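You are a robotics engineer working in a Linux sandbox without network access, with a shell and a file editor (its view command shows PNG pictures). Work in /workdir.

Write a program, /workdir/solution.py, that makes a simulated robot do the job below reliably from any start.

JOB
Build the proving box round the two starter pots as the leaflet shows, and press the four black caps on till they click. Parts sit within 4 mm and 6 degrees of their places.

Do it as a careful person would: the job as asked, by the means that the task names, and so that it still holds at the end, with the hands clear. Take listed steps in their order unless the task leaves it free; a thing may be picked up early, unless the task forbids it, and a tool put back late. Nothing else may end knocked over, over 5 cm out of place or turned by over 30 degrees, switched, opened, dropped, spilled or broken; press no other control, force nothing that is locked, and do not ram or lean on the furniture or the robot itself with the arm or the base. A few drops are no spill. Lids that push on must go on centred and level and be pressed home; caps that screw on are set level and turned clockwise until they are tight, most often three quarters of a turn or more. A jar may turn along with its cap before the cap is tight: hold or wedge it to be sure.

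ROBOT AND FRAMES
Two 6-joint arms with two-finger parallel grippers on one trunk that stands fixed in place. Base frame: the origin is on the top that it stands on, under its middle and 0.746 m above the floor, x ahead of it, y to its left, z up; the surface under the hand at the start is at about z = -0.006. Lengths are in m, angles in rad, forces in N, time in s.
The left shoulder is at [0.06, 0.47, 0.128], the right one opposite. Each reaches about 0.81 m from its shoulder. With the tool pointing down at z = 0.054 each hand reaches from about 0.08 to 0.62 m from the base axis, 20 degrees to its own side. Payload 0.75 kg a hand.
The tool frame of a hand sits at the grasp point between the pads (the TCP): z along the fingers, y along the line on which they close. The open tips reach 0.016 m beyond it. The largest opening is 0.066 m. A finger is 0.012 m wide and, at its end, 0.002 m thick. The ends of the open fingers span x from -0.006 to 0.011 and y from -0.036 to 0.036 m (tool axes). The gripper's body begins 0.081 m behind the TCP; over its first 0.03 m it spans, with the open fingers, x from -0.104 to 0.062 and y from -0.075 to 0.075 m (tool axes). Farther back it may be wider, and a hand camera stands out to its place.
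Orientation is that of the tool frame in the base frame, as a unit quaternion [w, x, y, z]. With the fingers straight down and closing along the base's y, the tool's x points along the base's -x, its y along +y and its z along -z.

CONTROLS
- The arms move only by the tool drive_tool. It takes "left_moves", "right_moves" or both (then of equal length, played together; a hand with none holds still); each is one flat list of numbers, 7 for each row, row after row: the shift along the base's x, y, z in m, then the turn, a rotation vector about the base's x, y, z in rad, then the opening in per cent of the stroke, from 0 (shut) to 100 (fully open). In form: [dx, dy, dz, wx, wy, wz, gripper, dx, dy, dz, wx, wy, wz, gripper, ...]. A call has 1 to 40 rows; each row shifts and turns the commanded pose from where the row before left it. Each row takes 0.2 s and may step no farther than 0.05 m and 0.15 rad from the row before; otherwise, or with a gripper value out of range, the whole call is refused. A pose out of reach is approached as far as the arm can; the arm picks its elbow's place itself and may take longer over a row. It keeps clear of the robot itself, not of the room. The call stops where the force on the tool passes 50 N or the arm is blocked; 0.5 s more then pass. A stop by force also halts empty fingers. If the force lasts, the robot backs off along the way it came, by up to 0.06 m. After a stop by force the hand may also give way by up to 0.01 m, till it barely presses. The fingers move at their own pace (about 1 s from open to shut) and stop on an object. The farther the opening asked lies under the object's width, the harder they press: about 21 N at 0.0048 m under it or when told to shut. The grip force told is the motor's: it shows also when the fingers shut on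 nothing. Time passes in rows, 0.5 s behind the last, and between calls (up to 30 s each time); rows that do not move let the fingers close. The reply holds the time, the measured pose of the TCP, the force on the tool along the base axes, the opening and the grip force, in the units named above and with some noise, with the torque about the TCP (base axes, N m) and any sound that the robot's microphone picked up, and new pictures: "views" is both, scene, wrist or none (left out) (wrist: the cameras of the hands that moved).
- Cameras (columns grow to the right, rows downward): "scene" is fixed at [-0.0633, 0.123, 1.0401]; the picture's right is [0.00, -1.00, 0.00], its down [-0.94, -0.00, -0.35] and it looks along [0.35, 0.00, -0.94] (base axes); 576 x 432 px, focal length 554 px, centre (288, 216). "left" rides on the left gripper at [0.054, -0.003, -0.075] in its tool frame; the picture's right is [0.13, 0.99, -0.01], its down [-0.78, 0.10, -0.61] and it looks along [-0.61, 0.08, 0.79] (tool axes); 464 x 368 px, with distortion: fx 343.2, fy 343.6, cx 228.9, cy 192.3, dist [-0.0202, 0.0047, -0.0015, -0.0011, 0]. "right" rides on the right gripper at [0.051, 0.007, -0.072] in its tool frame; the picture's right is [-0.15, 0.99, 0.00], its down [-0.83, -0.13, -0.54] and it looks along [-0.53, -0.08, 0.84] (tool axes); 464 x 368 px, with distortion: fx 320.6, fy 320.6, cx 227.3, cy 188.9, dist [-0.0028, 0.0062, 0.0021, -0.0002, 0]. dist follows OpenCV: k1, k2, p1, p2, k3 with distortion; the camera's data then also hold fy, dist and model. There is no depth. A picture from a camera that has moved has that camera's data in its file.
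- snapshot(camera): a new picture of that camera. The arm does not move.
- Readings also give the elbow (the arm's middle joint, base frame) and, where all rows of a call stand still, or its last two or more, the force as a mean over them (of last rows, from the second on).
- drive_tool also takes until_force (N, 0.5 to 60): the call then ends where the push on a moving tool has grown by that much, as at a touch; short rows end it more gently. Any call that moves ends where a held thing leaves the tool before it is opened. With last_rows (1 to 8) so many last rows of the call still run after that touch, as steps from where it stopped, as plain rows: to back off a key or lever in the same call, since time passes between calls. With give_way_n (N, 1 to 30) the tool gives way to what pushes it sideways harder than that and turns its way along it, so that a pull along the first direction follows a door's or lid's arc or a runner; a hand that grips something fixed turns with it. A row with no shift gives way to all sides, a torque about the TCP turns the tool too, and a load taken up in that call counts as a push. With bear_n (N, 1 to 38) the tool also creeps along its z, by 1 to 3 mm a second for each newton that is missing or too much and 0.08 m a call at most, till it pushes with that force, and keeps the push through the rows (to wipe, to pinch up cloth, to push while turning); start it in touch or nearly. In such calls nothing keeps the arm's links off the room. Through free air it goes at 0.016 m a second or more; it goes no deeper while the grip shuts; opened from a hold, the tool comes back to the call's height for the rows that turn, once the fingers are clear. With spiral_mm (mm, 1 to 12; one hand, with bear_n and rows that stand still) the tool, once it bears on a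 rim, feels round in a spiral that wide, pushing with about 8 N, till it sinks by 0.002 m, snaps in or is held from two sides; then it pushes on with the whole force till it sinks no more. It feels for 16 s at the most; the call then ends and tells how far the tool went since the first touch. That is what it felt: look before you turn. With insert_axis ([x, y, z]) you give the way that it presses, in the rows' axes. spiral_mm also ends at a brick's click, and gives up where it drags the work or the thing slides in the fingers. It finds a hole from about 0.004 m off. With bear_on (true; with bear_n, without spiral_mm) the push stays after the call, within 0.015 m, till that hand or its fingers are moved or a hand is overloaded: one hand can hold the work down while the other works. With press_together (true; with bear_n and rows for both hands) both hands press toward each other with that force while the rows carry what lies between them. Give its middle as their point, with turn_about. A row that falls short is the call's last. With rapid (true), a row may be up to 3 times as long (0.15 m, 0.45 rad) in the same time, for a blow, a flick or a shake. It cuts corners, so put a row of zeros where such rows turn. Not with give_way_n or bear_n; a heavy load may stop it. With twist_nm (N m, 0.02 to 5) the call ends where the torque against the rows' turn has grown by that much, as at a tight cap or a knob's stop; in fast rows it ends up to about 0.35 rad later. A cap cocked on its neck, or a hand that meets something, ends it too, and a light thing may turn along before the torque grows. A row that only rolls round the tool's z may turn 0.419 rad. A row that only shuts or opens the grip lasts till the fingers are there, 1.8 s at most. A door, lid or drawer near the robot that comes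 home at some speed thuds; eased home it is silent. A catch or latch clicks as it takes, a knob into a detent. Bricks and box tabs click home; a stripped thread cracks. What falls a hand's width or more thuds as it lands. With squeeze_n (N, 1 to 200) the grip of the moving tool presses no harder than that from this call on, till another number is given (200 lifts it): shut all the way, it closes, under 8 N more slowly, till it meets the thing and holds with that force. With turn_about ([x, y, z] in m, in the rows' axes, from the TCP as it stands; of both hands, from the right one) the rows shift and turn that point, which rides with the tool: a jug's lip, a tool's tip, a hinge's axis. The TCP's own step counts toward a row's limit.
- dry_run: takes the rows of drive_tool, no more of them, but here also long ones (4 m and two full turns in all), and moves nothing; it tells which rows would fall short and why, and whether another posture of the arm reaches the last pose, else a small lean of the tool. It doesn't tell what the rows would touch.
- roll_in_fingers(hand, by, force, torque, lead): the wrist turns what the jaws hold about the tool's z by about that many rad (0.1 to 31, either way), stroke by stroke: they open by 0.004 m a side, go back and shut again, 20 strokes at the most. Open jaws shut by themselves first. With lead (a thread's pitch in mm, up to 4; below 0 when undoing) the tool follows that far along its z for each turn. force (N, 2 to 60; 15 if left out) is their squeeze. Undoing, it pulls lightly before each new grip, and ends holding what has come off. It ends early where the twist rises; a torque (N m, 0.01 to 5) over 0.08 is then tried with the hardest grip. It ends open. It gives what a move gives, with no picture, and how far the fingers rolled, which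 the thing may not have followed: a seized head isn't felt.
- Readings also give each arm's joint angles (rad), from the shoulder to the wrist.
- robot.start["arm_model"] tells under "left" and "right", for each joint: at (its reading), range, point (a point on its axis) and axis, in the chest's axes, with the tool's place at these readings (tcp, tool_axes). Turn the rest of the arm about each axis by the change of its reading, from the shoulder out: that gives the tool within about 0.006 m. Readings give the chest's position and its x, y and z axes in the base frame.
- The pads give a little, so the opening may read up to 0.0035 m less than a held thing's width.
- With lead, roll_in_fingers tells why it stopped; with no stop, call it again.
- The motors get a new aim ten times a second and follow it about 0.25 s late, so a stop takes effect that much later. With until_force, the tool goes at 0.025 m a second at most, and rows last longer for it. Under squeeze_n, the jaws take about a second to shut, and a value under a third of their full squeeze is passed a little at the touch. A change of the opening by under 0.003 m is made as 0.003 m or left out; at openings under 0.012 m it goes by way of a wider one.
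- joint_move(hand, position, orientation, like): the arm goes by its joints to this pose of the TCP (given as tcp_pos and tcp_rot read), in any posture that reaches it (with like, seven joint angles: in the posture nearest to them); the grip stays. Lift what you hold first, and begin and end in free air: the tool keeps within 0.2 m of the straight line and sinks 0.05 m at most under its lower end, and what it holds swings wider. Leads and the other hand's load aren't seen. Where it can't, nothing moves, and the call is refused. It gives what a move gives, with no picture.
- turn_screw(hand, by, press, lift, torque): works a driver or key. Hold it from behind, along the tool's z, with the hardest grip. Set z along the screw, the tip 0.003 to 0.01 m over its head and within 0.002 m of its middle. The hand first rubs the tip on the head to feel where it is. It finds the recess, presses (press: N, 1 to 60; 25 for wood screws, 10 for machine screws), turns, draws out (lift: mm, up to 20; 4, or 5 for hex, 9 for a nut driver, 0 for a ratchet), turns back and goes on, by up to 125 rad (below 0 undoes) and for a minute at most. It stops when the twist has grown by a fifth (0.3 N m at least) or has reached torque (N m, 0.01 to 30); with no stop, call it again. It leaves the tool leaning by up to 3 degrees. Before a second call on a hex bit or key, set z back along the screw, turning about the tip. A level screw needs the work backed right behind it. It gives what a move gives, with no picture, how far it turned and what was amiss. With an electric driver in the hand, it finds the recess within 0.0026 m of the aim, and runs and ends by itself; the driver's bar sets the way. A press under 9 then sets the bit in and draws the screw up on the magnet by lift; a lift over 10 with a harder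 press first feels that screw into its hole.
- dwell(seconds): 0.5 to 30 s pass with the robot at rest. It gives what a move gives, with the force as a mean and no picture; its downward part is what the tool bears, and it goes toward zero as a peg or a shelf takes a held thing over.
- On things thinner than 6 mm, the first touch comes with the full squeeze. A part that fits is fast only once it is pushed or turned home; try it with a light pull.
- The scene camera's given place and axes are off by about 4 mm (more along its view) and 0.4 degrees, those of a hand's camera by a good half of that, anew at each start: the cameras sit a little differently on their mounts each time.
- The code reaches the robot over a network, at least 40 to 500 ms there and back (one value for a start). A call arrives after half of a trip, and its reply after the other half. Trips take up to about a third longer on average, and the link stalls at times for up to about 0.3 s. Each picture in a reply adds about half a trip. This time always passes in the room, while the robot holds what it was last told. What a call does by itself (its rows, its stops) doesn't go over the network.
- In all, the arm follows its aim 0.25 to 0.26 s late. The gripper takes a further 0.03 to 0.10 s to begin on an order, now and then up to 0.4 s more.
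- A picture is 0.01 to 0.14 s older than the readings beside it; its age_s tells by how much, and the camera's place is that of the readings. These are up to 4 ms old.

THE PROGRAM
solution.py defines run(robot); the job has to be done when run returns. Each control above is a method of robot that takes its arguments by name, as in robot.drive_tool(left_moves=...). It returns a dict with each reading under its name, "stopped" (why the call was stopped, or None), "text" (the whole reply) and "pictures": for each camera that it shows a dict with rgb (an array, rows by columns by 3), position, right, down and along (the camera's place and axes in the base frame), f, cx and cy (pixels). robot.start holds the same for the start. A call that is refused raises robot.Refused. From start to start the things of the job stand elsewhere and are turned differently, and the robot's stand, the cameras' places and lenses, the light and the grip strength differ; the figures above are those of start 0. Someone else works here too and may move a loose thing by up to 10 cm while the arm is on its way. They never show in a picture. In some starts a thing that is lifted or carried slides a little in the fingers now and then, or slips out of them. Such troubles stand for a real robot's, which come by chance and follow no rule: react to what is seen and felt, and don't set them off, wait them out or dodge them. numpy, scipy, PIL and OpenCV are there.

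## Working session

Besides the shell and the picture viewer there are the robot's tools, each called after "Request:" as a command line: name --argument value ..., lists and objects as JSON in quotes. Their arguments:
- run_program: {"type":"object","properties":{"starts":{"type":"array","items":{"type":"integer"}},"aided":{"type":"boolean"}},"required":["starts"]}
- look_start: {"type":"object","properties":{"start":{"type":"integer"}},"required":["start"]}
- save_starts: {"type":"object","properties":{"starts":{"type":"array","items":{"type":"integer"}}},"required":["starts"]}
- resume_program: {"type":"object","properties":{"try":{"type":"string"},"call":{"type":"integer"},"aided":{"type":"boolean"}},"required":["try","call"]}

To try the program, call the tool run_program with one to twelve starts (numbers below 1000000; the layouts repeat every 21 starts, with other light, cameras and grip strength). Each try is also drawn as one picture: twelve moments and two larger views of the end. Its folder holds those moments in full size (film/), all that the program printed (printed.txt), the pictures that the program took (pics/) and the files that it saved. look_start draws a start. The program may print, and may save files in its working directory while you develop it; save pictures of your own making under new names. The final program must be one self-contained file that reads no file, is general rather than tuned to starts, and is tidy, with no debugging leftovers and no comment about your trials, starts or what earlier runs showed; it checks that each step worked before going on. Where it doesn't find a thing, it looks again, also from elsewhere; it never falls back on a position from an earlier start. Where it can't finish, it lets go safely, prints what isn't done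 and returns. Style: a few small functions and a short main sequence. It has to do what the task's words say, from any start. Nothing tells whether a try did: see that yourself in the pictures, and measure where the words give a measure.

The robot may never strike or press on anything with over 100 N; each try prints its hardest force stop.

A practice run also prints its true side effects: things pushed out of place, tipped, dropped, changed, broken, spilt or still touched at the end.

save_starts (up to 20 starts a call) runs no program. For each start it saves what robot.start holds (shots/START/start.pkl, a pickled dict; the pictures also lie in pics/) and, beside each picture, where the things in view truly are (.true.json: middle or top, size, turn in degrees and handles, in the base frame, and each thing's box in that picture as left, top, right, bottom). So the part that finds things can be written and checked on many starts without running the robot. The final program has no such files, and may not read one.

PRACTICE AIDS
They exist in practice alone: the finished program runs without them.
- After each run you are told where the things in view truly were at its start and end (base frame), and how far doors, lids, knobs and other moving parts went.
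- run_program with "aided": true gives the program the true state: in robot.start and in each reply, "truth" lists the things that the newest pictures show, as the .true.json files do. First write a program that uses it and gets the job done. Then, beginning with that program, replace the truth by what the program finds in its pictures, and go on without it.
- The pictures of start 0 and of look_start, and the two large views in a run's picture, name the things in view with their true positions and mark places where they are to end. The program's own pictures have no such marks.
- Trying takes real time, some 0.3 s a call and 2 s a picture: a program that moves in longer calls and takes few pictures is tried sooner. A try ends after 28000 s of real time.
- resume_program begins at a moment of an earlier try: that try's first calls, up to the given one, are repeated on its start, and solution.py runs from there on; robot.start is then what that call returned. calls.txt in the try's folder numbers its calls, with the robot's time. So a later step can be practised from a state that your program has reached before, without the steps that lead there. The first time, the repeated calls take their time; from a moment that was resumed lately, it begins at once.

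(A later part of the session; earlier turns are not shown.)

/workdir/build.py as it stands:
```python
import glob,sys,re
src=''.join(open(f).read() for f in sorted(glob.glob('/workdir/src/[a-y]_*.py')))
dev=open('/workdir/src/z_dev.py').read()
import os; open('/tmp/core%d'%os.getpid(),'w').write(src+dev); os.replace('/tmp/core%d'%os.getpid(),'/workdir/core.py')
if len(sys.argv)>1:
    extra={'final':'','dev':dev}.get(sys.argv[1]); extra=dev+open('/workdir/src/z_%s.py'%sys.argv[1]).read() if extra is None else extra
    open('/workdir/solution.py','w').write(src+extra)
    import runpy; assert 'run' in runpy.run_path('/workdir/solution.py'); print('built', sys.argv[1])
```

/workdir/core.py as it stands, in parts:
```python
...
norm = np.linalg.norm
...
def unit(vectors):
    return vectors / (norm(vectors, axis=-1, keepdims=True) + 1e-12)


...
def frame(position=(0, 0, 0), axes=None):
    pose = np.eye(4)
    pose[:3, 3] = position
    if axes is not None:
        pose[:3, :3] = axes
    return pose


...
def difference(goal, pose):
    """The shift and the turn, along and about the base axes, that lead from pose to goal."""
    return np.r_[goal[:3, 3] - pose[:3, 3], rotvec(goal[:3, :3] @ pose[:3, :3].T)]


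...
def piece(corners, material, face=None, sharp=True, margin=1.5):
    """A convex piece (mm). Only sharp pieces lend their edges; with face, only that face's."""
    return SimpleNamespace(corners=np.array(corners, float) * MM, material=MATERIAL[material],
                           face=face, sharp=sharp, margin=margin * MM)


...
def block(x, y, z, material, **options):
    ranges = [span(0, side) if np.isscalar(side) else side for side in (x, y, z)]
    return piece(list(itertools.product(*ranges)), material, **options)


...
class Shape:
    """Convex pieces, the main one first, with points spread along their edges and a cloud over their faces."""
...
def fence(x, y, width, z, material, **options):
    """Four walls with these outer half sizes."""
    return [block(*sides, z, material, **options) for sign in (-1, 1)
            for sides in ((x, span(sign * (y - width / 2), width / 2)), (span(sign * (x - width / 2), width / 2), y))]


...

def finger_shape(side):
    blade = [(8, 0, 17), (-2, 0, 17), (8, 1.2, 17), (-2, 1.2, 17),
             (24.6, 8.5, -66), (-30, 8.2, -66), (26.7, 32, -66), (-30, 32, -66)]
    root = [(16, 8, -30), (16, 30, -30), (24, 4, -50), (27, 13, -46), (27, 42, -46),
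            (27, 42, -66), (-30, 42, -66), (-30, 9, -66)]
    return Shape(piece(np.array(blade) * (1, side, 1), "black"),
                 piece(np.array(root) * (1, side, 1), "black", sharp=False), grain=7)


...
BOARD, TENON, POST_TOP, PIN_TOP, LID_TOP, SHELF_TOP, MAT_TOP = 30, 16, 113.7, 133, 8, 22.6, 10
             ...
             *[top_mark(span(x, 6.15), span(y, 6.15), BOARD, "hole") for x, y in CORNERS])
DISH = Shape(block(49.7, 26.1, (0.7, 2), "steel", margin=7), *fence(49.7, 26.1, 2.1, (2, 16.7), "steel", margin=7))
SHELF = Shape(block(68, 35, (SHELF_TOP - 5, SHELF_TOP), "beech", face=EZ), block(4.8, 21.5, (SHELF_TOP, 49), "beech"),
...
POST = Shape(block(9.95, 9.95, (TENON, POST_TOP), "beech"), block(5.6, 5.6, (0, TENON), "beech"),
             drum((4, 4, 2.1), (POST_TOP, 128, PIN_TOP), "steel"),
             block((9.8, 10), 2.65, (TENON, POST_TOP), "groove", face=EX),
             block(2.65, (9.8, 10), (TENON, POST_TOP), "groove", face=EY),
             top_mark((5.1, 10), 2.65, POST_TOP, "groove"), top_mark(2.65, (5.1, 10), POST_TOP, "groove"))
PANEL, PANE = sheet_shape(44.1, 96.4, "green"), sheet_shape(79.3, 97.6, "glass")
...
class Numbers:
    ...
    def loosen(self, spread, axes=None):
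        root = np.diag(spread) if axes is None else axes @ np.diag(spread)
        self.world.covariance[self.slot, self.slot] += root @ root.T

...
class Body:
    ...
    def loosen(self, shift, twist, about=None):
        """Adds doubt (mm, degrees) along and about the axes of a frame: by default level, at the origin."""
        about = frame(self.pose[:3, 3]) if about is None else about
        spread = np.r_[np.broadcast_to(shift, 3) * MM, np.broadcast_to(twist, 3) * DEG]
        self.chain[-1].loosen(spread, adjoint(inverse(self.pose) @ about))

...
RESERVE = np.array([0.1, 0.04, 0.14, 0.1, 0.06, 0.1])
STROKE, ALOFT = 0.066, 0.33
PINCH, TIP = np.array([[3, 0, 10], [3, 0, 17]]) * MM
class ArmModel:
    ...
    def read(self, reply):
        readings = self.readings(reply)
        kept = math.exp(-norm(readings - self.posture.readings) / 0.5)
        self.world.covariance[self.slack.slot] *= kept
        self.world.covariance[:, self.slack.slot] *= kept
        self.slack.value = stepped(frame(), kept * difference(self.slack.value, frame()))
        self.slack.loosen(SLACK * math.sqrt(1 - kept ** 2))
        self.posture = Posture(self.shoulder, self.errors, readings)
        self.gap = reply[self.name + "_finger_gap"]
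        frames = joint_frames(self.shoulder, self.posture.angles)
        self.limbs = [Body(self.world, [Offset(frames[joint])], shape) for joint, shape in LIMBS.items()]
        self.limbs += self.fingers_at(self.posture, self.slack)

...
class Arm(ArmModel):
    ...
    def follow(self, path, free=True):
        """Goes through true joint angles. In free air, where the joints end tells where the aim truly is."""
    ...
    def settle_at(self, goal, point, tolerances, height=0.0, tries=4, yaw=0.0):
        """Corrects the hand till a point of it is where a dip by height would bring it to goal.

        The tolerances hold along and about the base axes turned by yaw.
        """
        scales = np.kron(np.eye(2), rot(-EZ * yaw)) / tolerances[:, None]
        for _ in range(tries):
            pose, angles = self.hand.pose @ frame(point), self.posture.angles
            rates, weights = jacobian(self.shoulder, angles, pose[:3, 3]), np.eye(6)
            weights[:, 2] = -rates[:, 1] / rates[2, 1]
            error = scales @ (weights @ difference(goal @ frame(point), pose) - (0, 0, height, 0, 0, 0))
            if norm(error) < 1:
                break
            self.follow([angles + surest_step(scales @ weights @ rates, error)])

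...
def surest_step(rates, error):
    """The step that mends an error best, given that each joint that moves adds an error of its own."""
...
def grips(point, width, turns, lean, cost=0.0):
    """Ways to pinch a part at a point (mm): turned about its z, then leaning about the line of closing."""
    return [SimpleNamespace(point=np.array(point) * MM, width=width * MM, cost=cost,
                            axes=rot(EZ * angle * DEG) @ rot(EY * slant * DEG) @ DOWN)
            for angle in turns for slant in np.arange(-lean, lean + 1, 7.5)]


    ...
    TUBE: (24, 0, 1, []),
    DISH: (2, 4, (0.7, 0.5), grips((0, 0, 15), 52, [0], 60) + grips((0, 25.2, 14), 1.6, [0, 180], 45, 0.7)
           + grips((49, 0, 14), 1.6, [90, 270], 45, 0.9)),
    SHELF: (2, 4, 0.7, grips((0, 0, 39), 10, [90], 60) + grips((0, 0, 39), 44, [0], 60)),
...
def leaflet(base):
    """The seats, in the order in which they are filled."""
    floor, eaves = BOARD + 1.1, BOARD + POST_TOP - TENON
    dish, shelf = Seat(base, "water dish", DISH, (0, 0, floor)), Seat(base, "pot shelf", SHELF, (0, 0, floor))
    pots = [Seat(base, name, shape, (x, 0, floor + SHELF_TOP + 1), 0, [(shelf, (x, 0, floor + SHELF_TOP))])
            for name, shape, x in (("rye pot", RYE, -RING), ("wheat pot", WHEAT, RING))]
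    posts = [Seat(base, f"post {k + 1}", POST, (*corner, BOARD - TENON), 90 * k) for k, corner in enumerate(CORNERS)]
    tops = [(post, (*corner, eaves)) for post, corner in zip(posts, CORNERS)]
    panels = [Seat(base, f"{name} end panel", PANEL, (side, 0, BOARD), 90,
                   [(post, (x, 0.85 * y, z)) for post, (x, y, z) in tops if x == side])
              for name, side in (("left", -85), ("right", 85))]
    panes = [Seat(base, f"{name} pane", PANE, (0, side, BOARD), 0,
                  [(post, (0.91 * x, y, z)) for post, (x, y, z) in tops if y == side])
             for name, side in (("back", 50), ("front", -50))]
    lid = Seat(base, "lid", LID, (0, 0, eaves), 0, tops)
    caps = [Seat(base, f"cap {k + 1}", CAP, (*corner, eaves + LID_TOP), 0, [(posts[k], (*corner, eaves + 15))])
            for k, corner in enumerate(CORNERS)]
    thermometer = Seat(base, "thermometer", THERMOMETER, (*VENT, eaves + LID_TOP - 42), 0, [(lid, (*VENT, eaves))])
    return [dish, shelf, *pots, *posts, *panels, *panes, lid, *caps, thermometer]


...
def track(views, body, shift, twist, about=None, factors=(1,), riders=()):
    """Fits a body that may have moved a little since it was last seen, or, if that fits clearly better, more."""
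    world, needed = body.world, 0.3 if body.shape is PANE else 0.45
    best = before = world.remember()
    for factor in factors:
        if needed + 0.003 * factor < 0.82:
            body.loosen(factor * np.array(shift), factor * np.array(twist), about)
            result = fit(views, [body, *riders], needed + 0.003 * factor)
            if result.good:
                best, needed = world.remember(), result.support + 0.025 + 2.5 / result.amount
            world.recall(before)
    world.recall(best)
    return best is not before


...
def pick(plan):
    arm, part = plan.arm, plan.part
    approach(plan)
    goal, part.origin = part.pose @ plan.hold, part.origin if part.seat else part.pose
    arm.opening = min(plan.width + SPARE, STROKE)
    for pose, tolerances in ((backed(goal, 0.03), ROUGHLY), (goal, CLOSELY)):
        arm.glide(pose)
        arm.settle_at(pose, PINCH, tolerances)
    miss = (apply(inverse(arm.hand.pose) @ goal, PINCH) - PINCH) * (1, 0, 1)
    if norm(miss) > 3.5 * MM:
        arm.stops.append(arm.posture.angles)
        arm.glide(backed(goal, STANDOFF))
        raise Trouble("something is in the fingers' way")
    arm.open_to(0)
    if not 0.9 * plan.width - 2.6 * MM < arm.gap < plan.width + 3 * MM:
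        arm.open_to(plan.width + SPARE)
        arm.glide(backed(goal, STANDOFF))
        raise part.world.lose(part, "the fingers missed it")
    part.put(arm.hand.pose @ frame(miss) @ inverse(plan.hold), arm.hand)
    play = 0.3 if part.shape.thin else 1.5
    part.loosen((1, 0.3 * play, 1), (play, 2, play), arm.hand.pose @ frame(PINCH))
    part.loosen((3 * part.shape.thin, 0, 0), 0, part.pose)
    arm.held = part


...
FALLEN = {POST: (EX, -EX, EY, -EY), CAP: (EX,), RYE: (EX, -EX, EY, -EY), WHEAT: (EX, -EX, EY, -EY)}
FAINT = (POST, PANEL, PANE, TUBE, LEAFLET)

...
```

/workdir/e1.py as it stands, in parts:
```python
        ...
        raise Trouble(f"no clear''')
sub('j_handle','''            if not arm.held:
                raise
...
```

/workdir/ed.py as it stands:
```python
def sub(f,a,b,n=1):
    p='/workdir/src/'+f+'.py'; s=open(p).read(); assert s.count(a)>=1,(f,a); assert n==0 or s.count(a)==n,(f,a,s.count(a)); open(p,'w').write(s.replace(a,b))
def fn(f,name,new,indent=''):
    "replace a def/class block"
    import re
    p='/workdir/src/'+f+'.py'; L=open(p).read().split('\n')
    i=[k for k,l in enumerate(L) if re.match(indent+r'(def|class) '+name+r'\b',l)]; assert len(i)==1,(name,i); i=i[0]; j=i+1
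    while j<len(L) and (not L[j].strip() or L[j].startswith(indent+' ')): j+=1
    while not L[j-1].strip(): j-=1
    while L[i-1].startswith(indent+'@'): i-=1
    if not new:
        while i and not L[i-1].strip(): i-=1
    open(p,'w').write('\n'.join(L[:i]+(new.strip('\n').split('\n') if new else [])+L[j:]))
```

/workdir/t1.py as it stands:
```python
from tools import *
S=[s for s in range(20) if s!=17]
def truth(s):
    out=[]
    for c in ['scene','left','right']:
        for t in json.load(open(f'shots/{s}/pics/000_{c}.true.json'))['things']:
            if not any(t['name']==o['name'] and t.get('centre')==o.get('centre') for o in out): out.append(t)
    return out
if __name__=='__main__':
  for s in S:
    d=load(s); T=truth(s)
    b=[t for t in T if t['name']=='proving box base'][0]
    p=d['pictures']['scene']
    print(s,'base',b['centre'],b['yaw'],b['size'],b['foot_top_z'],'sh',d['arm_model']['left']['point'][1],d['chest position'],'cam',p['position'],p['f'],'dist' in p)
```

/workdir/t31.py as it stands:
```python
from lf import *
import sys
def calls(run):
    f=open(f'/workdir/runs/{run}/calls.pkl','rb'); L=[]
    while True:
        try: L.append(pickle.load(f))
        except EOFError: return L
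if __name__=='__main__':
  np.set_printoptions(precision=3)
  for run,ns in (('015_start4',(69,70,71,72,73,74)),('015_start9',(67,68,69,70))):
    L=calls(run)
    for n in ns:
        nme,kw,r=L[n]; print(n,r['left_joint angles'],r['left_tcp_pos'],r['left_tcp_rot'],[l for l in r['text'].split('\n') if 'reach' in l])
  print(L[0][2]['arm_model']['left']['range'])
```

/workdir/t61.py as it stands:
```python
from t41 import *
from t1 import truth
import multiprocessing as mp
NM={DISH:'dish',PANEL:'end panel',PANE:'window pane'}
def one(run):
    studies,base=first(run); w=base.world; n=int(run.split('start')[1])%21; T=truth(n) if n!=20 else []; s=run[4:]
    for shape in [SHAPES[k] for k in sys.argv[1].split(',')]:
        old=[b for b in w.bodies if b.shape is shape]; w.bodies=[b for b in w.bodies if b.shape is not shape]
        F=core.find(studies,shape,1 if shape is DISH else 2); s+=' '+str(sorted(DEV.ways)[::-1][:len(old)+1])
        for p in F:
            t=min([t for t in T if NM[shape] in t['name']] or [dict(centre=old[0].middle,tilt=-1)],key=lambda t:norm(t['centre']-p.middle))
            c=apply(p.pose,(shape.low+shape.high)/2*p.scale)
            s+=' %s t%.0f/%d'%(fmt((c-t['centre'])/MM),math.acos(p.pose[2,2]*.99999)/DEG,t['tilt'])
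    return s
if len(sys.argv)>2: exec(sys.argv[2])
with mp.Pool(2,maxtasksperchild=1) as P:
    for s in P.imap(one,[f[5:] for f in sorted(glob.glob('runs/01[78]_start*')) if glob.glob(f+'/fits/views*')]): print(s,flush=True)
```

```bash
cd /workdir && python3 - <<'E'
from ed import *
sub('b_shapes','''def finger_shape(side):''','''def dish_shape():
    def outline(radius, height):
        return [(42.5 * x + radius * math.cos(angle), 18.6 * y + radius * math.sin(angle), height)
                for k, (x, y) in enumerate(((1, 1), (-1, 1), (-1, -1), (1, -1)))
                for angle in np.linspace(k, k + 1, 3) * np.pi / 2]

    wall = np.array([outline(radius, height) for radius in (7.5, 5.8) for height in (2.5, 16.6)])
    return Shape(piece(outline(7.5, 0.7) + outline(7.5, 2.5), "steel", margin=0.5),
                 *[piece(np.vstack([wall[:, k - 1], wall[:, k]]), "steel", margin=0.5) for k in range(12)])


def finger_shape(side):''')
sub('b_shapes','''DISH = Shape(block(49.7, 26.1, (0.7, 2), "steel", margin=7), *fence(49.7, 26.1, 2.1, (2, 16.7), "steel", margin=7))''','DISH = dish_shape()')
sub('j_handle','0.3 if body.shape is PANE else 0.45','{PANE: 0.3, DISH: 0.38}.get(body.shape, 0.45)')
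sub('k_find','FAINT = (POST,','FAINT = (DISH, POST,')
sub('h_parts','grips((0, 0, 15), 52, [0], 60) + grips((0, 25.2, 14), 1.6, [0, 180], 45, 0.7)','grips((0, 0, 15.5), 52, [0], 60) + grips((0, 25.2, 14.5), 1.6, [0, 180], 45, 0.7)')
sub('h_parts','grips((49, 0, 14), 1.6','grips((49.1, 0, 14.5), 1.6')
sub('h_parts','DISH, (0, 0, floor))','DISH, (0, 0, BOARD + 0.3))')
E
cat src/z_dev.py; cat fake.py | head -80; cat t50.py
```

```text
import pickle, time, sys, traceback
SHAPES = {k: v for k, v in list(globals().items()) if isinstance(v, Shape)}
SHAPES.update({'F%d' % k: v for k, v in FINGERS.items()}); SHAPES.update({'L%d' % k: v for k, v in LIMBS.items()})
NAME = {id(v): k for k, v in SHAPES.items()}
DEV = SimpleNamespace(calls=0, fits=0, log=None, time=0, dump=True, imgs=0, res=[], last={}, world=None, seats=None)
np.set_printoptions(precision=1, suppress=True, linewidth=200)
def fmt(a): return '[' + ' '.join('%.1f' % x for x in a) + ']' if isinstance(a, np.ndarray) else '%.2f' % a if isinstance(a, float) else str(a)
def log(*a):
    if DEV.log: print('[%d %.0fs cpu%.0f]' % (DEV.calls, DEV.time, time.process_time()), *map(fmt, a), file=DEV.log, flush=True)
class Spy:
    def __init__(s, robot):
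        s.robot, s.start, s.Refused = robot, robot.start, robot.Refused
        DEV.log = open('dev.txt', 'w'); s.f = open('calls.pkl', 'wb'); pickle.dump(('start', {}, robot.start), s.f); os.makedirs('fits', exist_ok=True)
    def __getattr__(s, name):
        def call(**kw):
            r = getattr(s.robot, name)(**kw); DEV.calls += 1; DEV.time = r.get('time', 0); DEV.last = r
            pickle.dump((name, kw, dict(r, pictures={})), s.f); s.f.flush()
            for l in r['text'].split('\n'):
                if l and not l.startswith(('left', 'right', 'chest', 'time', 'truth')) and (not r.get('pictures') or 'heard' in l): log('TEXT', l[:200])
            return r
        return call
class Dump(pickle.Pickler):
    def persistent_id(s, o):
        if isinstance(o, Shape): return ('shape', NAME[id(o)])
        if isinstance(o, Spy): return ('none',)
        if isinstance(o, type) and o.__name__ in globals() and o.__module__ == Shape.__module__: return ('class', o.__name__)
        if isinstance(o, list):
            for k, v in HANDLING.items():
                if o is v[3]: return ('grips', NAME[id(k)])
        if isinstance(o, np.ndarray) and o.size > 20000:
            w = DEV.world
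            if o is w.covariance:
                live = [w.size] + [x for a in w.arms for x in (a.errors, a.slack, a.mount)] + [x for b in w.bodies + s.extra for x in b.chain if hasattr(x, 'slot')]
                i = np.unique(np.concatenate([np.arange(len(o))[x.slot] for x in live]))
                return ('cov', len(o), i.tolist(), o[np.ix_(i, i)].tobytes())
            if o is w.off_unknown: return ('room',)
            if o is w.off_clutter: return ('clutter',)
            if o.dtype == np.uint8 and o.ndim == 3:
                n = hash(o[::9, ::9].tobytes()); f = 'fits/i%d.png' % n
                if not os.path.exists(f): cv2.imwrite(f, o, (cv2.IMWRITE_PNG_COMPRESSION, 0))
                return ('img', n)
            return ('none',)
def dump(name, obj, extra=()):
    if DEV.log and DEV.dump: d = Dump(open('fits/%s.pkl' % name, 'wb')); d.extra = list(extra); d.dump(obj)
def wrap(owner, name, before=None, after=None):
    f = getattr(owner, name) if owner else globals()[name]
    def g(*a, **k):
        x = before(*a, **k) if before else None
        r = f(*a, **k)
        if after: after(r, x, *a, **k)
        return r
    g.raw = f; setattr(owner, name, g) if owner else globals().__setitem__(name, g)
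def nm(b): return NAME[id(b.shape)]
def rel(part, seat):
    d = difference(part.pose, seat.pose); R = seat.ground.pose[:3, :3]
    return fmt(d[:3] @ R / MM) + fmt(d[3:] @ R / DEG)
def force(arm): return 'F' + fmt(np.array(DEV.last.get(arm.name + '_ft_force', [0]))) + ' g%.1f' % (arm.gap / MM)
def _t0(views, body, *a, **k):
    DEV.fits += 1; DEV.res = []
    dump(DEV.fits, (views, body, a, k), [*views, body])
    return body.pose
def _t1(r, x, views, body, *a, **k):
    d = difference(body.pose, x)
    log('  fit#%d' % DEV.fits, nm(body) + ('*' if body.seat or body.shape is BASE else ''), ''.join(v.arm.name[0] for v in views), 'ok' if r else 'BAD', ' '.join('%d/%d/%.0f%s' % (100 * q.support, q.amount, q.surprise, '+' * int(q.good)) for q in DEV.res), d[:3] / MM, d[3:] / DEG)
wrap(None, 'fit', None, lambda r, x, *a, **k: DEV.res.append(r))
wrap(None, 'track', _t0, _t1)
_e = lambda s, goal, point, *a: (apply(s.hand.pose, point) - apply(goal, point)) / MM
wrap(Arm, 'settle_at', lambda *a: (DEV.calls, _e(*a)), lambda r, x, *a: log('  settle', x[1], '->', _e(*a), DEV.calls - x[0]))
wrap(Arm, 'bear', None, lambda r, x, s, *f: log('  bear', *DEV.bear))
wrap(Arm, 'bear', lambda s, f, pt: vars(DEV).update(bear=['lean%.0f' % (math.acos(-s.hand.pose[2, 2]) / DEG), (apply(s.hand.pose, pt) - apply(DEV.part.pose, DEV.part.shape.high * EZ * DEV.part.scale)) / MM], tip=apply(s.hand.pose, TIP)))
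wrap(Arm, 'send', None, lambda r, x, s, *a, **k: sys._getframe(2).f_code.co_name == 'bear' and DEV.bear.append('%.0f:%.1f' % (r[s.name + '_ft_force'][2], norm((apply(s.hand.pose, TIP) - DEV.tip)[:2]) / MM)))
wrap(Arm, 'dip', lambda s, *a: s.held and log('  hover', rel(s.held, DEV.seat)), lambda r, x, s, *a: s.held and log('  dipped', rel(s.held, DEV.seat), force(s)))
wrap(Arm, 'glide', None, lambda r, x, s, *a, free=True: s.held and not free and log('  slid', rel(s.held, DEV.seat), force(s)))
Trouble.__init__ = lambda s, *a: log('TROUBLE', *a, '@', '<'.join(f.name for f in traceback.extract_stack()[-2:-9:-1] if f.name != 'g'))
wrap(None, 'move', lambda p: log('PLAN', p.seat.name, p.arm.name, p.cost, 'lean %.0f' % (math.acos(-p.hold[2, 2] * .99999) / DEG), p.part.pose[:3, 3] / MM))
wrap(None, 'fill', lambda seats: dump('fill%d' % DEV.calls, (DEV.seats, seats)))
wrap(None, 'pick', None, lambda r, x, p: log('  picked gap %.1f of %.1f' % (p.arm.gap / MM, p.width / MM)))
wrap(None, 'place', lambda arm, seat: setattr(DEV, 'seat', seat))
wrap(None, 'bring_over', None, lambda r, x, arm, seat: log('  over', seat.name, 'early %.0f' % (r / MM)))
wrap(None, 'watch', None, lambda r, x, arm, part, seat: log('  watch', r, (apply(inverse(seat.ground.pose), (arm.hand.pose @ arm.mount.value)[:3, 3]) / MM).round().astype(int).tolist(), 'doubt', doubt(part, seat) / MM))
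wrap(None, 'line_up', None, lambda r, x, arm, seat, n: log('  lined doubt', doubt(arm.held, seat) / MM))
wrap(None, 'enter', None, lambda r, x, arm, seat, n: log('  entered' if r else '  MISSED', rel(arm.held, seat)))
wrap(None, 'inspect', None, lambda r, x, arm, part, seat: log('FINAL', seat.name, 'ok' if seat.holds(part) else 'OFF', rel(part, seat), 'doubt', doubt(part, seat) / MM))
wrap(None, 'push_home', lambda part, seat, f: (setattr(DEV, 'part', part), log('PUSH', seat.name)))
wrap(None, 'colour_match', None, lambda r, x, v, p: sys._getframe(2).f_code.co_name == 'still_there' and log('  colour', r))
wrap(None, 'best_way', None, lambda r, x, *a: DEV.ways.append(int(100 * r.score)))
wrap(None, 'find', lambda *a, **k: setattr(DEV, 'ways', []), lambda r, x, s, shape, n, **k: log('FOUND' if len(r) == n else 'NOTFOUND', NAME[id(shape)], k or '', sorted(DEV.ways)[::-1], *[fmt(p.middle / MM) + 't%.0f' % (math.acos(p.pose[2, 2] * .99999) / DEG) for p in r]))
wrap(None, 'joint_path', None, lambda r, x, arm, c, pace=0: pace and setattr(DEV, 'least', sys._getframe(2).f_locals['crowding']))
wrap(None, 'clear_way', None, lambda r, x, arm, goal, n: r is not None and DEV.least > .55 and log('  SLOW', arm.name, DEV.least, len(r), sys._getframe(3).f_code.co_name))
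wrap(None, 'free_room', None, lambda r, x, b: (DEV.log and [np.save('fits/room.npy', np.float32(b.world.off_unknown)), np.save('fits/clutter.npy', np.float32(b.world.off_clutter))], log('BASE', b.pose[:3, 3] / MM, heading(b.pose) / DEG, '%.3f' % b.scale)))
wrap(None, 'studied', lambda V: dump('views%d' % DEV.calls, (V, DEV.seats), V))
wrap(None, 'leaflet', None, lambda r, x, b: vars(DEV).update(world=b.world, seats=r))
def why(room, angles, gap, ignore=None, extra=0):
    a = room.arm; p, wd = arm_cloud(a, angles, gap); T = tool_pose(a.shoulder, angles)
    p = np.vstack([p, apply(T, room.load)]); wd = np.r_[wd, np.full(len(room.load), .005)] + extra
    d = np.array([room.things.query(p)[0] - .0015, room.other.query(p)[0] - .025, .7 * (p[:, 2] - room.floor) + .002]) / wd
    k, i = np.unravel_index(d.argmin(), d.shape)
    who = NAME.get(id(min([b for b in a.world.bodies if b not in (ignore, a.held)], key=lambda b: norm(b.cloud() - p[i], axis=1).min()).shape)) if k == 0 else ('', 'arm', 'floor')[k]
    return '%.2f %s %s' % (1 - d.min(), who, (apply(inverse(T), p[i]) / MM).round().astype(int).tolist())
_run = run
def run(robot):
    try: _run(Spy(robot)); log('END', [s.name for s in DEV.seats if not s.part or s.shape is CAP and not s.fast]); dump('end', (DEV.seats, []))
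    except Exception: log(traceback.format_exc()); print(traceback.format_exc()[-600:])
"""kinematic fake robot; the stock comes from the real survey logs (cached) or from truth"""
from lf import *
import core,t1
class Fake:
    Refused=RuntimeError
    def __init__(s,n):
        s.start=load(n); s.r=dict(s.start); s.r['stopped']=None; s.q={}; s.aim={}; s.sh={}; s.sg={}; s.rows=0; s.width=0
        for a in('left','right'):
            m=ArmModel(World(),a,s.start); s.q[a]=m.posture.readings; s.sh[a]=m.shoulder; s.sg[a]=m.signs; s.aim[a]=tool_pose(m.shoulder,s.q[a]-.0026*gravity_torques(m.shoulder,s.q[a]))
    def drive_tool(s,**kw):
        for a in('left','right'):
            for row in np.reshape(kw.get(a+'_moves',[]),(-1,7)):
                assert norm(row[:3])<=.05 and norm(row[3:6])<=.15 and 0<=row[6]<=100
                s.aim[a]=stepped(s.aim[a],row[:6]); q=joint_angles(s.sh[a],s.aim[a]); assert abs(q-s.q[a]).max()<.7,(q,s.q[a]); g=gravity_torques(s.sh[a],q); q=q+.0026*g; P=PLAY+.0008*abs(g); s.q[a]=np.clip(s.q[a],q-P,q+P)
                s.r[a+'_finger_gap']=row[6]*.00066 or s.width; s.rows+=1; s.r['time']+=.2
            s.r[a+'_joint angles']=np.insert(s.q[a]*s.sg[a],2,0); s.r[a+'_tcp_pos']=tool_pose(s.sh[a],s.q[a])[:3,3]
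        s.r['time']+=.7
        return dict(s.r,text='')
def ffit(views,bodies,*a,**k):
    w=bodies[0].world; modes=free_modes(views,bodies); P=np.eye(modes.shape[1]); n=0
    for _,e in expected_edges(views,bodies,modes): P+=e.rates.T*e.precision@e.rates; n+=e.weight.sum()
    good=n>4 and (not a or a[0]<.9)
    if good: w.covariance-=modes@(np.eye(len(P))-np.linalg.inv(P))@modes.T
    r=SimpleNamespace(good=good,support=.9,amount=n,surprise=0); DEV.res.append(r); return r
def fstock(base):
    w=base.world; T=t1.truth(N); s=T[0]['size'][0]/.22; w.size.value=np.array([s]); w.covariance[0,0]=.01**2; z0=T[0]['foot_top_z'][0]
    for t in T:
        if t['name'] not in SH: continue
        sh=SHAPES[SH[t['name']]]; b=base if sh is BASE else Part(w,sh); R=rot(EZ*t['yaw']*DEG)@rot(EY*round(t['tilt']/90)*np.pi/2)
        b.put(frame(t['centre']-R@(sh.low+sh.high)/2*s+EZ*(-.005-z0),R),w.table); b.loosen((1,1,.5*(sh is not BASE)),(0,0,.5),frame(b.middle)); w.bodies.append(b)
    core.survey(base); w.off_unknown=w.off_unknown*0+1; return True
core.fit=ffit; core.take_stock=fstock; core.colour_match=lambda *a:1; core.face_grooves=lambda *a:0; core.studied=lambda v:v
def flook(base,shape,count):
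    if shape is not CAP and shape is not THERMOMETER: raise Trouble('fake')
    for k in range(count): b=Part(base.world,shape); b.put(base.pose@frame((.2+.05*k,-.07,.01+.016*(shape is not CAP)),rot(EY*np.pi/2*(shape is not CAP))),base.world.table); base.world.bodies.append(b)
core.look_again=flook
core.wrap(Arm,'bear',None,lambda r,x,s,*f:setattr(s.world,'clicks',s.world.clicks+1))
core.wrap(None,'pick',lambda p:setattr(F,'width',p.width))
if __name__=='__main__':
    for N in map(int,sys.argv[1:]):
        F=Fake(N); T=t1.truth(N); t1_=t1.truth; t1.truth=lambda n:T; os.makedirs(f'/tmp/f{N}',exist_ok=True); os.chdir(f'/tmp/f{N}'); DEV.calls=0; core.run(F); os.chdir('/workdir'); t1.truth=t1_
        L=open(f'/tmp/f{N}/dev.txt').read().split('\n'); print(N,'|'.join(l.split('PLAN')[1].split('[')[0].replace('lean ','').replace('left ','L').replace('right ','R') for l in L if 'PLAN' in l),L[-2][:95]); print('\n'.join([l[:150] for l in L if 'TROUBLE' in l][:4]))
import sys
from t31 import calls
import numpy as np
np.set_printoptions(precision=1,suppress=True,linewidth=200)
run,a,b=sys.argv[1],int(sys.argv[2]),int(sys.argv[3])
C=calls(run)
for i in range(a,b+1):
    n,kw,r=C[i]
    h='left' if 'left_moves' in kw else 'right'
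    rows=np.array(kw[h+'_moves']).reshape(-1,7)
    print(i,h[0],len(rows),(rows[:,:3].sum(0)*1000),(rows[:,3:6].sum(0)*57.3),'%d'%rows[-1,6],'pos',np.array(r[h+'_tcp_pos'])*1000,'F',r[h+'_ft_force'],'g%.1f'%(r[h+'_finger_gap']*1000))
```

```bash
cd /workdir && cat > t65.py <<'E'
import sys,re,glob
from t31 import calls
import numpy as np
A=[]
for f in sorted(glob.glob('runs/01[78]_start*/dev.txt')):
    run=f[5:-8]
    try: C=calls(run)
    except Exception as e: continue
    for l in open(f):
        m=re.match(r'\[(\d+) .*settle .* (\d+)$',l)
        if m and int(m[2]):
            e,n=int(m[1]),int(m[2]); F=[]
            for i in range(e-n,e+1):
                h='left' if 'left_moves' in C[e][1] else 'right'; F.append(np.linalg.norm(C[i][2][h+'_ft_force']))
            A.append((max(F),run,e,np.round(F).astype(int).tolist()))
print(len(A),np.quantile([a[0] for a in A],[.5,.9,.99]))
for a in sorted(A)[::-1][:14]: print(a[1:])
E
python3 t65.py
```

```text
453 [ 9.4  16.63 20.41]
('017_start19', 784, [11, 15, 16, 20, 22])
('017_start5', 682, [11, 2, 2, 1, 3, 13, 14, 17, 15, 21, 16])
('018_start39', 397, [21, 7, 7, 8, 7, 16, 17, 14, 17, 6, 12, 13, 7, 13, 9, 4, 4, 8, 20, 5, 17])
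('018_start20', 491, [21, 12, 15, 5, 12, 12, 17, 14, 14, 15, 8])
('018_start39', 436, [3, 5, 13, 1, 11, 17, 14, 14, 5, 9, 19, 21, 6, 6, 6, 20, 2, 16, 17, 14, 13])
('018_start39', 477, [5, 20, 8, 10, 16, 14, 20, 18, 5, 11, 7, 5, 11, 11, 4, 7, 15, 8, 16, 11])
('018_start20', 541, [20, 18, 15, 12, 5, 18, 20, 7, 6, 3, 20, 12, 6, 3, 8, 4, 19, 15, 15, 17, 17])
('017_start8', 97, [18, 17, 7, 6, 7, 7, 12, 12, 20, 5, 19, 10, 2, 8, 18, 5, 2])
('017_start4', 826, [16, 20, 8, 8])
('017_start15', 455, [19, 8, 11])
('018_start22', 459, [19, 18, 9, 16, 2, 4, 5, 19, 6, 11, 6, 11, 5, 9, 6, 19, 7])
('018_start39', 407, [19, 4, 13])
('018_start20', 588, [16, 13, 4, 19, 16, 10, 11, 15, 7, 9, 10, 13, 17, 10, 4, 7, 12, 5])
('017_start19', 545, [5, 1, 5, 4, 14, 2, 7, 10, 2, 8, 8, 19, 17, 15])
```

```bash
cd /workdir && grep -n -B4 -A1 "TROUBLE" runs/018_start20/dev.txt | cut -c1-170 | head -30; grep -h "settle" runs/018_start39/dev.txt | awk '$NF>=15' | head
```

```text
244-[366 979s cpu68]   settle [0.1 0.4 -1.7] -> [0.1 0.4 -1.7] 0
245-[367 981s cpu68]   settle [-0.2 0.1 -1.6] -> [-0.2 0.1 -1.6] 0
246-[368 982s cpu68]   picked gap 2.9 of 4.0
247-[370 986s cpu68]   fit#91 PANEL r ok 68/32/2+ 74/33/3 [1.5 6.9 0.8] [-0.3 -0.6 0.0]
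248:[370 986s cpu68] TROUBLE it sits badly in the fingers @ bring_over<place<move<fill
249-[372 989s cpu68]   fit#92 PANEL r ok 73/34/1+ [-0.1 1.6 0.1] [-0.1 0.2 -0.1]
250:[372 989s cpu68] TROUBLE it sits badly in the fingers @ bring_over<place<move<fill
251-[374 992s cpu68]   fit#93 PANEL r ok 77/33/1+ [-0.0 0.9 0.1] [0.0 0.1 -0.0]
--
276-[406 1080s cpu72]   settle [-0.3 0.3 -0.7] -> [-0.3 0.3 -0.7] 0
277-[408 1083s cpu72]   settle [1.4 -1.0 -0.5] -> [0.9 -0.7 0.4] 1
278-[409 1084s cpu72]   picked gap 2.9 of 4.0
279-[411 1087s cpu72]   fit#103 PANEL r ok 66/33/3+ 68/33/3 73/32/2 [1.4 9.1 0.7] [1.0 -0.5 0.1]
280:[411 1087s cpu72] TROUBLE it sits badly in the fingers @ bring_over<place<move<fill
281-[413 1091s cpu72]   fit#104 PANEL r ok 73/33/1+ [-0.1 1.2 0.2] [-0.2 0.1 -0.0]
282:[413 1091s cpu72] TROUBLE it sits badly in the fingers @ bring_over<place<move<fill
283-[415 1094s cpu72]   fit#105 PANEL r ok 72/33/1+ [0.0 0.7 0.0] [0.0 0.0 0.0]
--
483-[693 1695s cpu114]   colour 0.48
484-[694 1697s cpu114]   settle [1.7 0.3 -0.5] -> [1.7 0.3 -0.5] 0
485-[699 1704s cpu115] TEXT stops so far: 1, the hardest at 53 N
486-[699 1704s cpu115] TEXT stopped in row 2 (right hand): the force on the tool passed its limit at 53 N (the readings are from after the stop); the commanded pose is no
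487:[699 1704s cpu115] TROUBLE the right arm was stopped: stopped in row 2 (right hand): the force on the tool passed its limit at 53 N (the readings are from after the s
488-[699 1704s cpu117] PLAN cap 3 right 0.34 lean 23 [161.0 -244.4 -8.9]
[101 308s cpu34]   settle [-1.9 0.1 3.1] -> [0.4 -0.3 4.8] 20
[347 848s cpu61]   settle [1.9 -0.8 4.6] -> [-1.2 -0.5 2.6] 20
[397 944s cpu66]   settle [0.1 1.7 2.8] -> [0.1 0.2 5.2] 20
[436 1008s cpu69]   settle [0.6 2.0 15.3] -> [-0.9 1.0 1.6] 20
[477 1071s cpu72]   settle [-1.1 1.6 1.8] -> [-0.4 0.1 3.5] 19
[528 1173s cpu75]   settle [-1.0 1.7 2.9] -> [-0.2 1.2 4.5] 20
[587 1311s cpu84]   settle [1.6 -1.5 3.5] -> [0.3 1.2 2.9] 20
```

```bash
cd /workdir && python3 t50.py 018_start20 694 700; python3 t50.py 018_start39 415 437
```

```text
694 r 6 [ -5.1  -7.2 -18.3] [ 0.1 -0.4  0.9] 54 pos [ 172.4 -226.8   37.6] F [0.4, 1.0, 2.6] g36.0
695 r 7 [ -2.2 -12.6 -27.5] [ 0.1  0.3 -0.4] 54 pos [ 170.1 -234.6   19.8] F [-0.5, 4.4, 27.4] g35.6
696 r 2 [-2.2 -1.3 -3.5] [-0.4  0.4 -0. ] 54 pos [ 170.1 -234.6   19.7] F [1.0, 4.3, 35.5] g35.7
697 r 2 [-1.  -1.8 -3.5] [-0.3  0.3  0.1] 54 pos [ 170.1 -234.6   19.6] F [-0.7, 4.3, 45.6] g35.6
698 r 2 [-0.9 -1.4 -3.1] [-0.3  0.1 -0.1] 54 pos [ 170.1 -234.6   19.6] F [-1.6, -1.1, 48.8] g35.6
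699 r 2 [-1.  -1.3 -3.1] [-0.3  0.2 -0. ] 54 pos [ 170.  -234.5   19.8] F [0.3, 0.9, 1.4] g35.8
700 r 40 [-36.7 -96.4 164.8] [ 0.5 -0.7 -7.3] 100 pos [ 132.9 -331.3  183.9] F [-2.0, -2.7, -1.0] g65.9
415 l 1 [0. 0. 0.] [0. 0. 0.] 100 pos [382.9 134.1 290.5] F [12.9, -6.2, 1.6] g65.9
416 l 1 [0. 0. 0.] [0. 0. 0.] 100 pos [382.8 134.1 290.5] F [12.8, -6.0, 2.5] g65.9
417 r 2 [ -0.5   2.1 -23.7] [-2.5  0.5 -0.3] 0 pos [330.3  73.5 202. ] F [0.7, 3.4, 3.4] g2.7
418 r 2 [ 0.4  1.1 13.8] [ 1.7 -0.6  0.6] 0 pos [330.7  75.  208.6] F [-2.4, -11.9, -4.1] g2.7
419 r 2 [-0.5 -1.8 -5.8] [-0.8  0.4 -0.2] 0 pos [329.8  73.8 205.4] F [-0.5, -0.2, -1.1] g2.7
420 r 2 [-0.3  1.2  6.2] [ 1.  -0.1 -0.2] 0 pos [330.1  74.9 209.2] F [-2.7, -9.1, -4.8] g2.7
421 r 2 [  0.3   1.3 -11.3] [-1.9  0.1  1. ] 0 pos [330.3  75.4 206. ] F [-3.0, -15.9, -5.0] g2.7
422 r 2 [-0.2 -0.9  8.3] [ 1.3  0.  -0.8] 0 pos [330.1  74.8 210.2] F [-2.6, -13.3, -4.1] g2.7
423 r 2 [ 0.3  1.3 -7.5] [-0.5  0.3 -0.5] 0 pos [330.6  76.1 205.8] F [-3.1, -12.7, -3.4] g2.7
424 r 2 [-0.  -0.6  8.3] [ 0.1 -0.3  0.7] 0 pos [331.1  77.2 208.6] F [-1.0, -4.7, -1.4] g2.7
425 r 2 [ 0.  -0.6 -4.3] [-0.5  0.2 -0.4] 0 pos [330.8  76.5 202.9] F [-2.0, -7.7, -3.6] g2.7
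426 r 2 [-0.3 -0.6 11.9] [ 1.2 -0.4  0.3] 0 pos [331.2  78.6 207.3] F [4.7, 18.0, 3.4] g2.7
427 r 2 [-0.4 -0.8 -2.6] [-0.3  0.1 -0. ] 0 pos [330.6  77.7 203.6] F [4.4, 19.8, 3.6] g2.7
428 r 2 [ 0.6 -1.1  1.3] [ 0.5 -0.1 -0.6] 0 pos [330.6  76.  203.7] F [1.7, 5.4, -2.1] g2.7
429 r 2 [-0.7  0.7  3.2] [0.4 0.  0.2] 0 pos [330.1  75.8 205.8] F [1.1, 5.6, -2.1] g2.7
430 r 2 [ 1.   0.9 -6.7] [-0.7  0.  -0.2] 0 pos [331.   76.8 205.8] F [1.5, 5.9, 0.6] g2.7
431 r 2 [-1.1 -2.2  3.8] [0.3 0.1 0.2] 0 pos [330.3  74.8 206. ] F [5.7, 19.0, 3.3] g2.7
432 r 2 [ 0.3  1.7 -4.5] [ 0.3  0.2 -0.5] 0 pos [329.8  75.  205.9] F [-0.2, -0.9, -2.3] g2.7
433 r 2 [ 0.8 -0.4  0.9] [-0.1 -0.3  0. ] 0 pos [330.5  75.6 205.4] F [4.0, 14.8, 3.9] g2.7
434 r 2 [-0.5  1.1 -1.4] [-0.7  0.   1.2] 0 pos [330.7  76.7 203.3] F [3.9, 16.2, 4.1] g2.7
435 r 2 [-0.8 -2.7  5. ] [ 0.5 -0.1 -0.2] 0 pos [330.   74.2 205.6] F [3.4, 13.1, 1.3] g2.7
436 r 2 [ 0.4  1.6 -4.7] [ 0.5  0.2 -0.7] 0 pos [329.8  74.9 203.3] F [2.8, 12.4, 2.0] g2.7
437 r 7 [  0.1   0.  -10. ] [-0.1  0.1  0. ] 0 pos [330.6  75.9 202.1] F [3.6, 12.9, 5.6] g2.7
```

```bash
cd /workdir && python3 - <<'E'
from ed import *
sub('e_arm','''        self.gap = reply[self.name + "_finger_gap"]''','''        self.gap, self.force = reply[self.name + "_finger_gap"], np.array(reply[self.name + "_ft_force"])''')
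sub('e_arm','''            error = scales @ (weights @ difference(goal @ frame(point), pose) - (0, 0, height, 0, 0, 0))
            if norm(error) < 1:
                break
            self.follow([angles + surest_step(scales @ weights @ rates, error)])''','''            error = weights @ difference(goal @ frame(point), pose) - (0, 0, height, 0, 0, 0)
            if norm(scales @ error) < 1 or self.force @ unit(error[:3]) < -RESISTANCE:
                break
            self.follow([angles + surest_step(scales @ weights @ rates, scales @ error)])''')
sub('e_arm','''        The tolerances hold along and about the base axes turned by yaw.''','''        The tolerances hold along and about the base axes turned by yaw. It gives up where something resists.''')
sub('e_arm','STROKE, ALOFT = 0.066, 0.33','STROKE, ALOFT, RESISTANCE = 0.066, 0.33, 22')
sub('j_handle','''    part.loosen((1, 0.3 * play, 1), (play, 2, play), arm.hand.pose @ frame(PINCH))''','''    part.loosen((1, 0.3 * play, 1), (2.5 if part.shape is DISH else play, 2, play), arm.hand.pose @ frame(PINCH))''')
E
python3 build.py dev && time timeout 570 python3 t61.py DISH
```

```text
built dev
start11 [58, 35] [0.6 0.7 0.0] t3/0
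start12 [55, 33] [-6.4 -2.0 -1.7] t1/0
start14 [61, 33] [-0.7 3.7 -1.8] t1/0
start15 [53, 23] [1.5 1.0 -4.8] t16/16
start19 [52, 26] [-1.5 3.4 -2.0] t4/0
start4 [56, 34] [3.5 3.3 -5.9] t1/0
start5 [57, 31] [0.9 2.0 -3.2] t2/0
start6 [53, 29] [-0.0 -0.6 0.0] t1/0
start8 [60, 31] [3.9 1.8 -2.8] t8/8
start9 [57, 39] [-10.9 3.8 -3.9] t1/0
start20 [52, 31] [2.1 1.9 2.7] t1/-1
start22 [54, 30] [6.6 -1.5 -2.8] t4/0
start23 [48, 26] [-0.7 0.6 -2.6] t13/13
start24 [56, 30] [-5.6 -0.1 -5.8] t1/0
start27 [55, 29] [-0.9 -0.9 -0.6] t2/0
start28 [56, 28] [0.0 -1.8 -3.7] t8/9
start37 [58, 32] [0.7 -1.1 -0.8] t2/0
start39 [59, 30] [-2.2 0.5 -6.8] t5/7
start40 [50, 35] [-1.1 3.4 -4.5] t2/0
real	0m51.873s
user	1m34.396s
sys	0m1.864s
```

```bash
cd /workdir && (timeout 560 python3 fake.py 2 & timeout 560 python3 fake.py 19; wait) 2>&1 | cut -c1-700
```

```text
The box is built and its four caps are pressed on.
2  water dish L0.24 23 | pot shelf L0.25 23 | rye pot R0.09 15 | wheat pot R0.21 23 | post 2 R0.01 0 | post 3 R0.01 0 | post 1 R0.02 8 | post 4 R0.21 15 | Rend panel R0.02 0 | Lend panel R0.38 23 | front pane R0.02 0 | back pane R0.16 15 | lid L0.42 30 | cap 3 R0.00 0 | cap 2 R0.00 0 | cap 1 R0.04 8 | cap 4 R0.23 23 | thermometer R1.05 53  [635 1375s cpu36] END []

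The box is built and its four caps are pressed on.
19  water dish L0.03 0 | pot shelf L0.03 8 | rye pot L0.00 0 | wheat pot L0.07 15 | post 2 R0.01 0 | post 3 R0.04 8 | post 1 R0.34 30 | post 4 R0.58 38 | Rend panel R0.07 8 | Lend panel L0.71 38 | Rend panel R0.08 8 | front pane R0.19 23 | back pane R0.37 30 | lid L0.06 8 | cap 2 R0.01 0 | cap 3 R0.03 8 | cap 4 L0.21 23 | cap 1 R0.47 30 | thermometer R1.10 45  [681 1469s cpu45] END []
```

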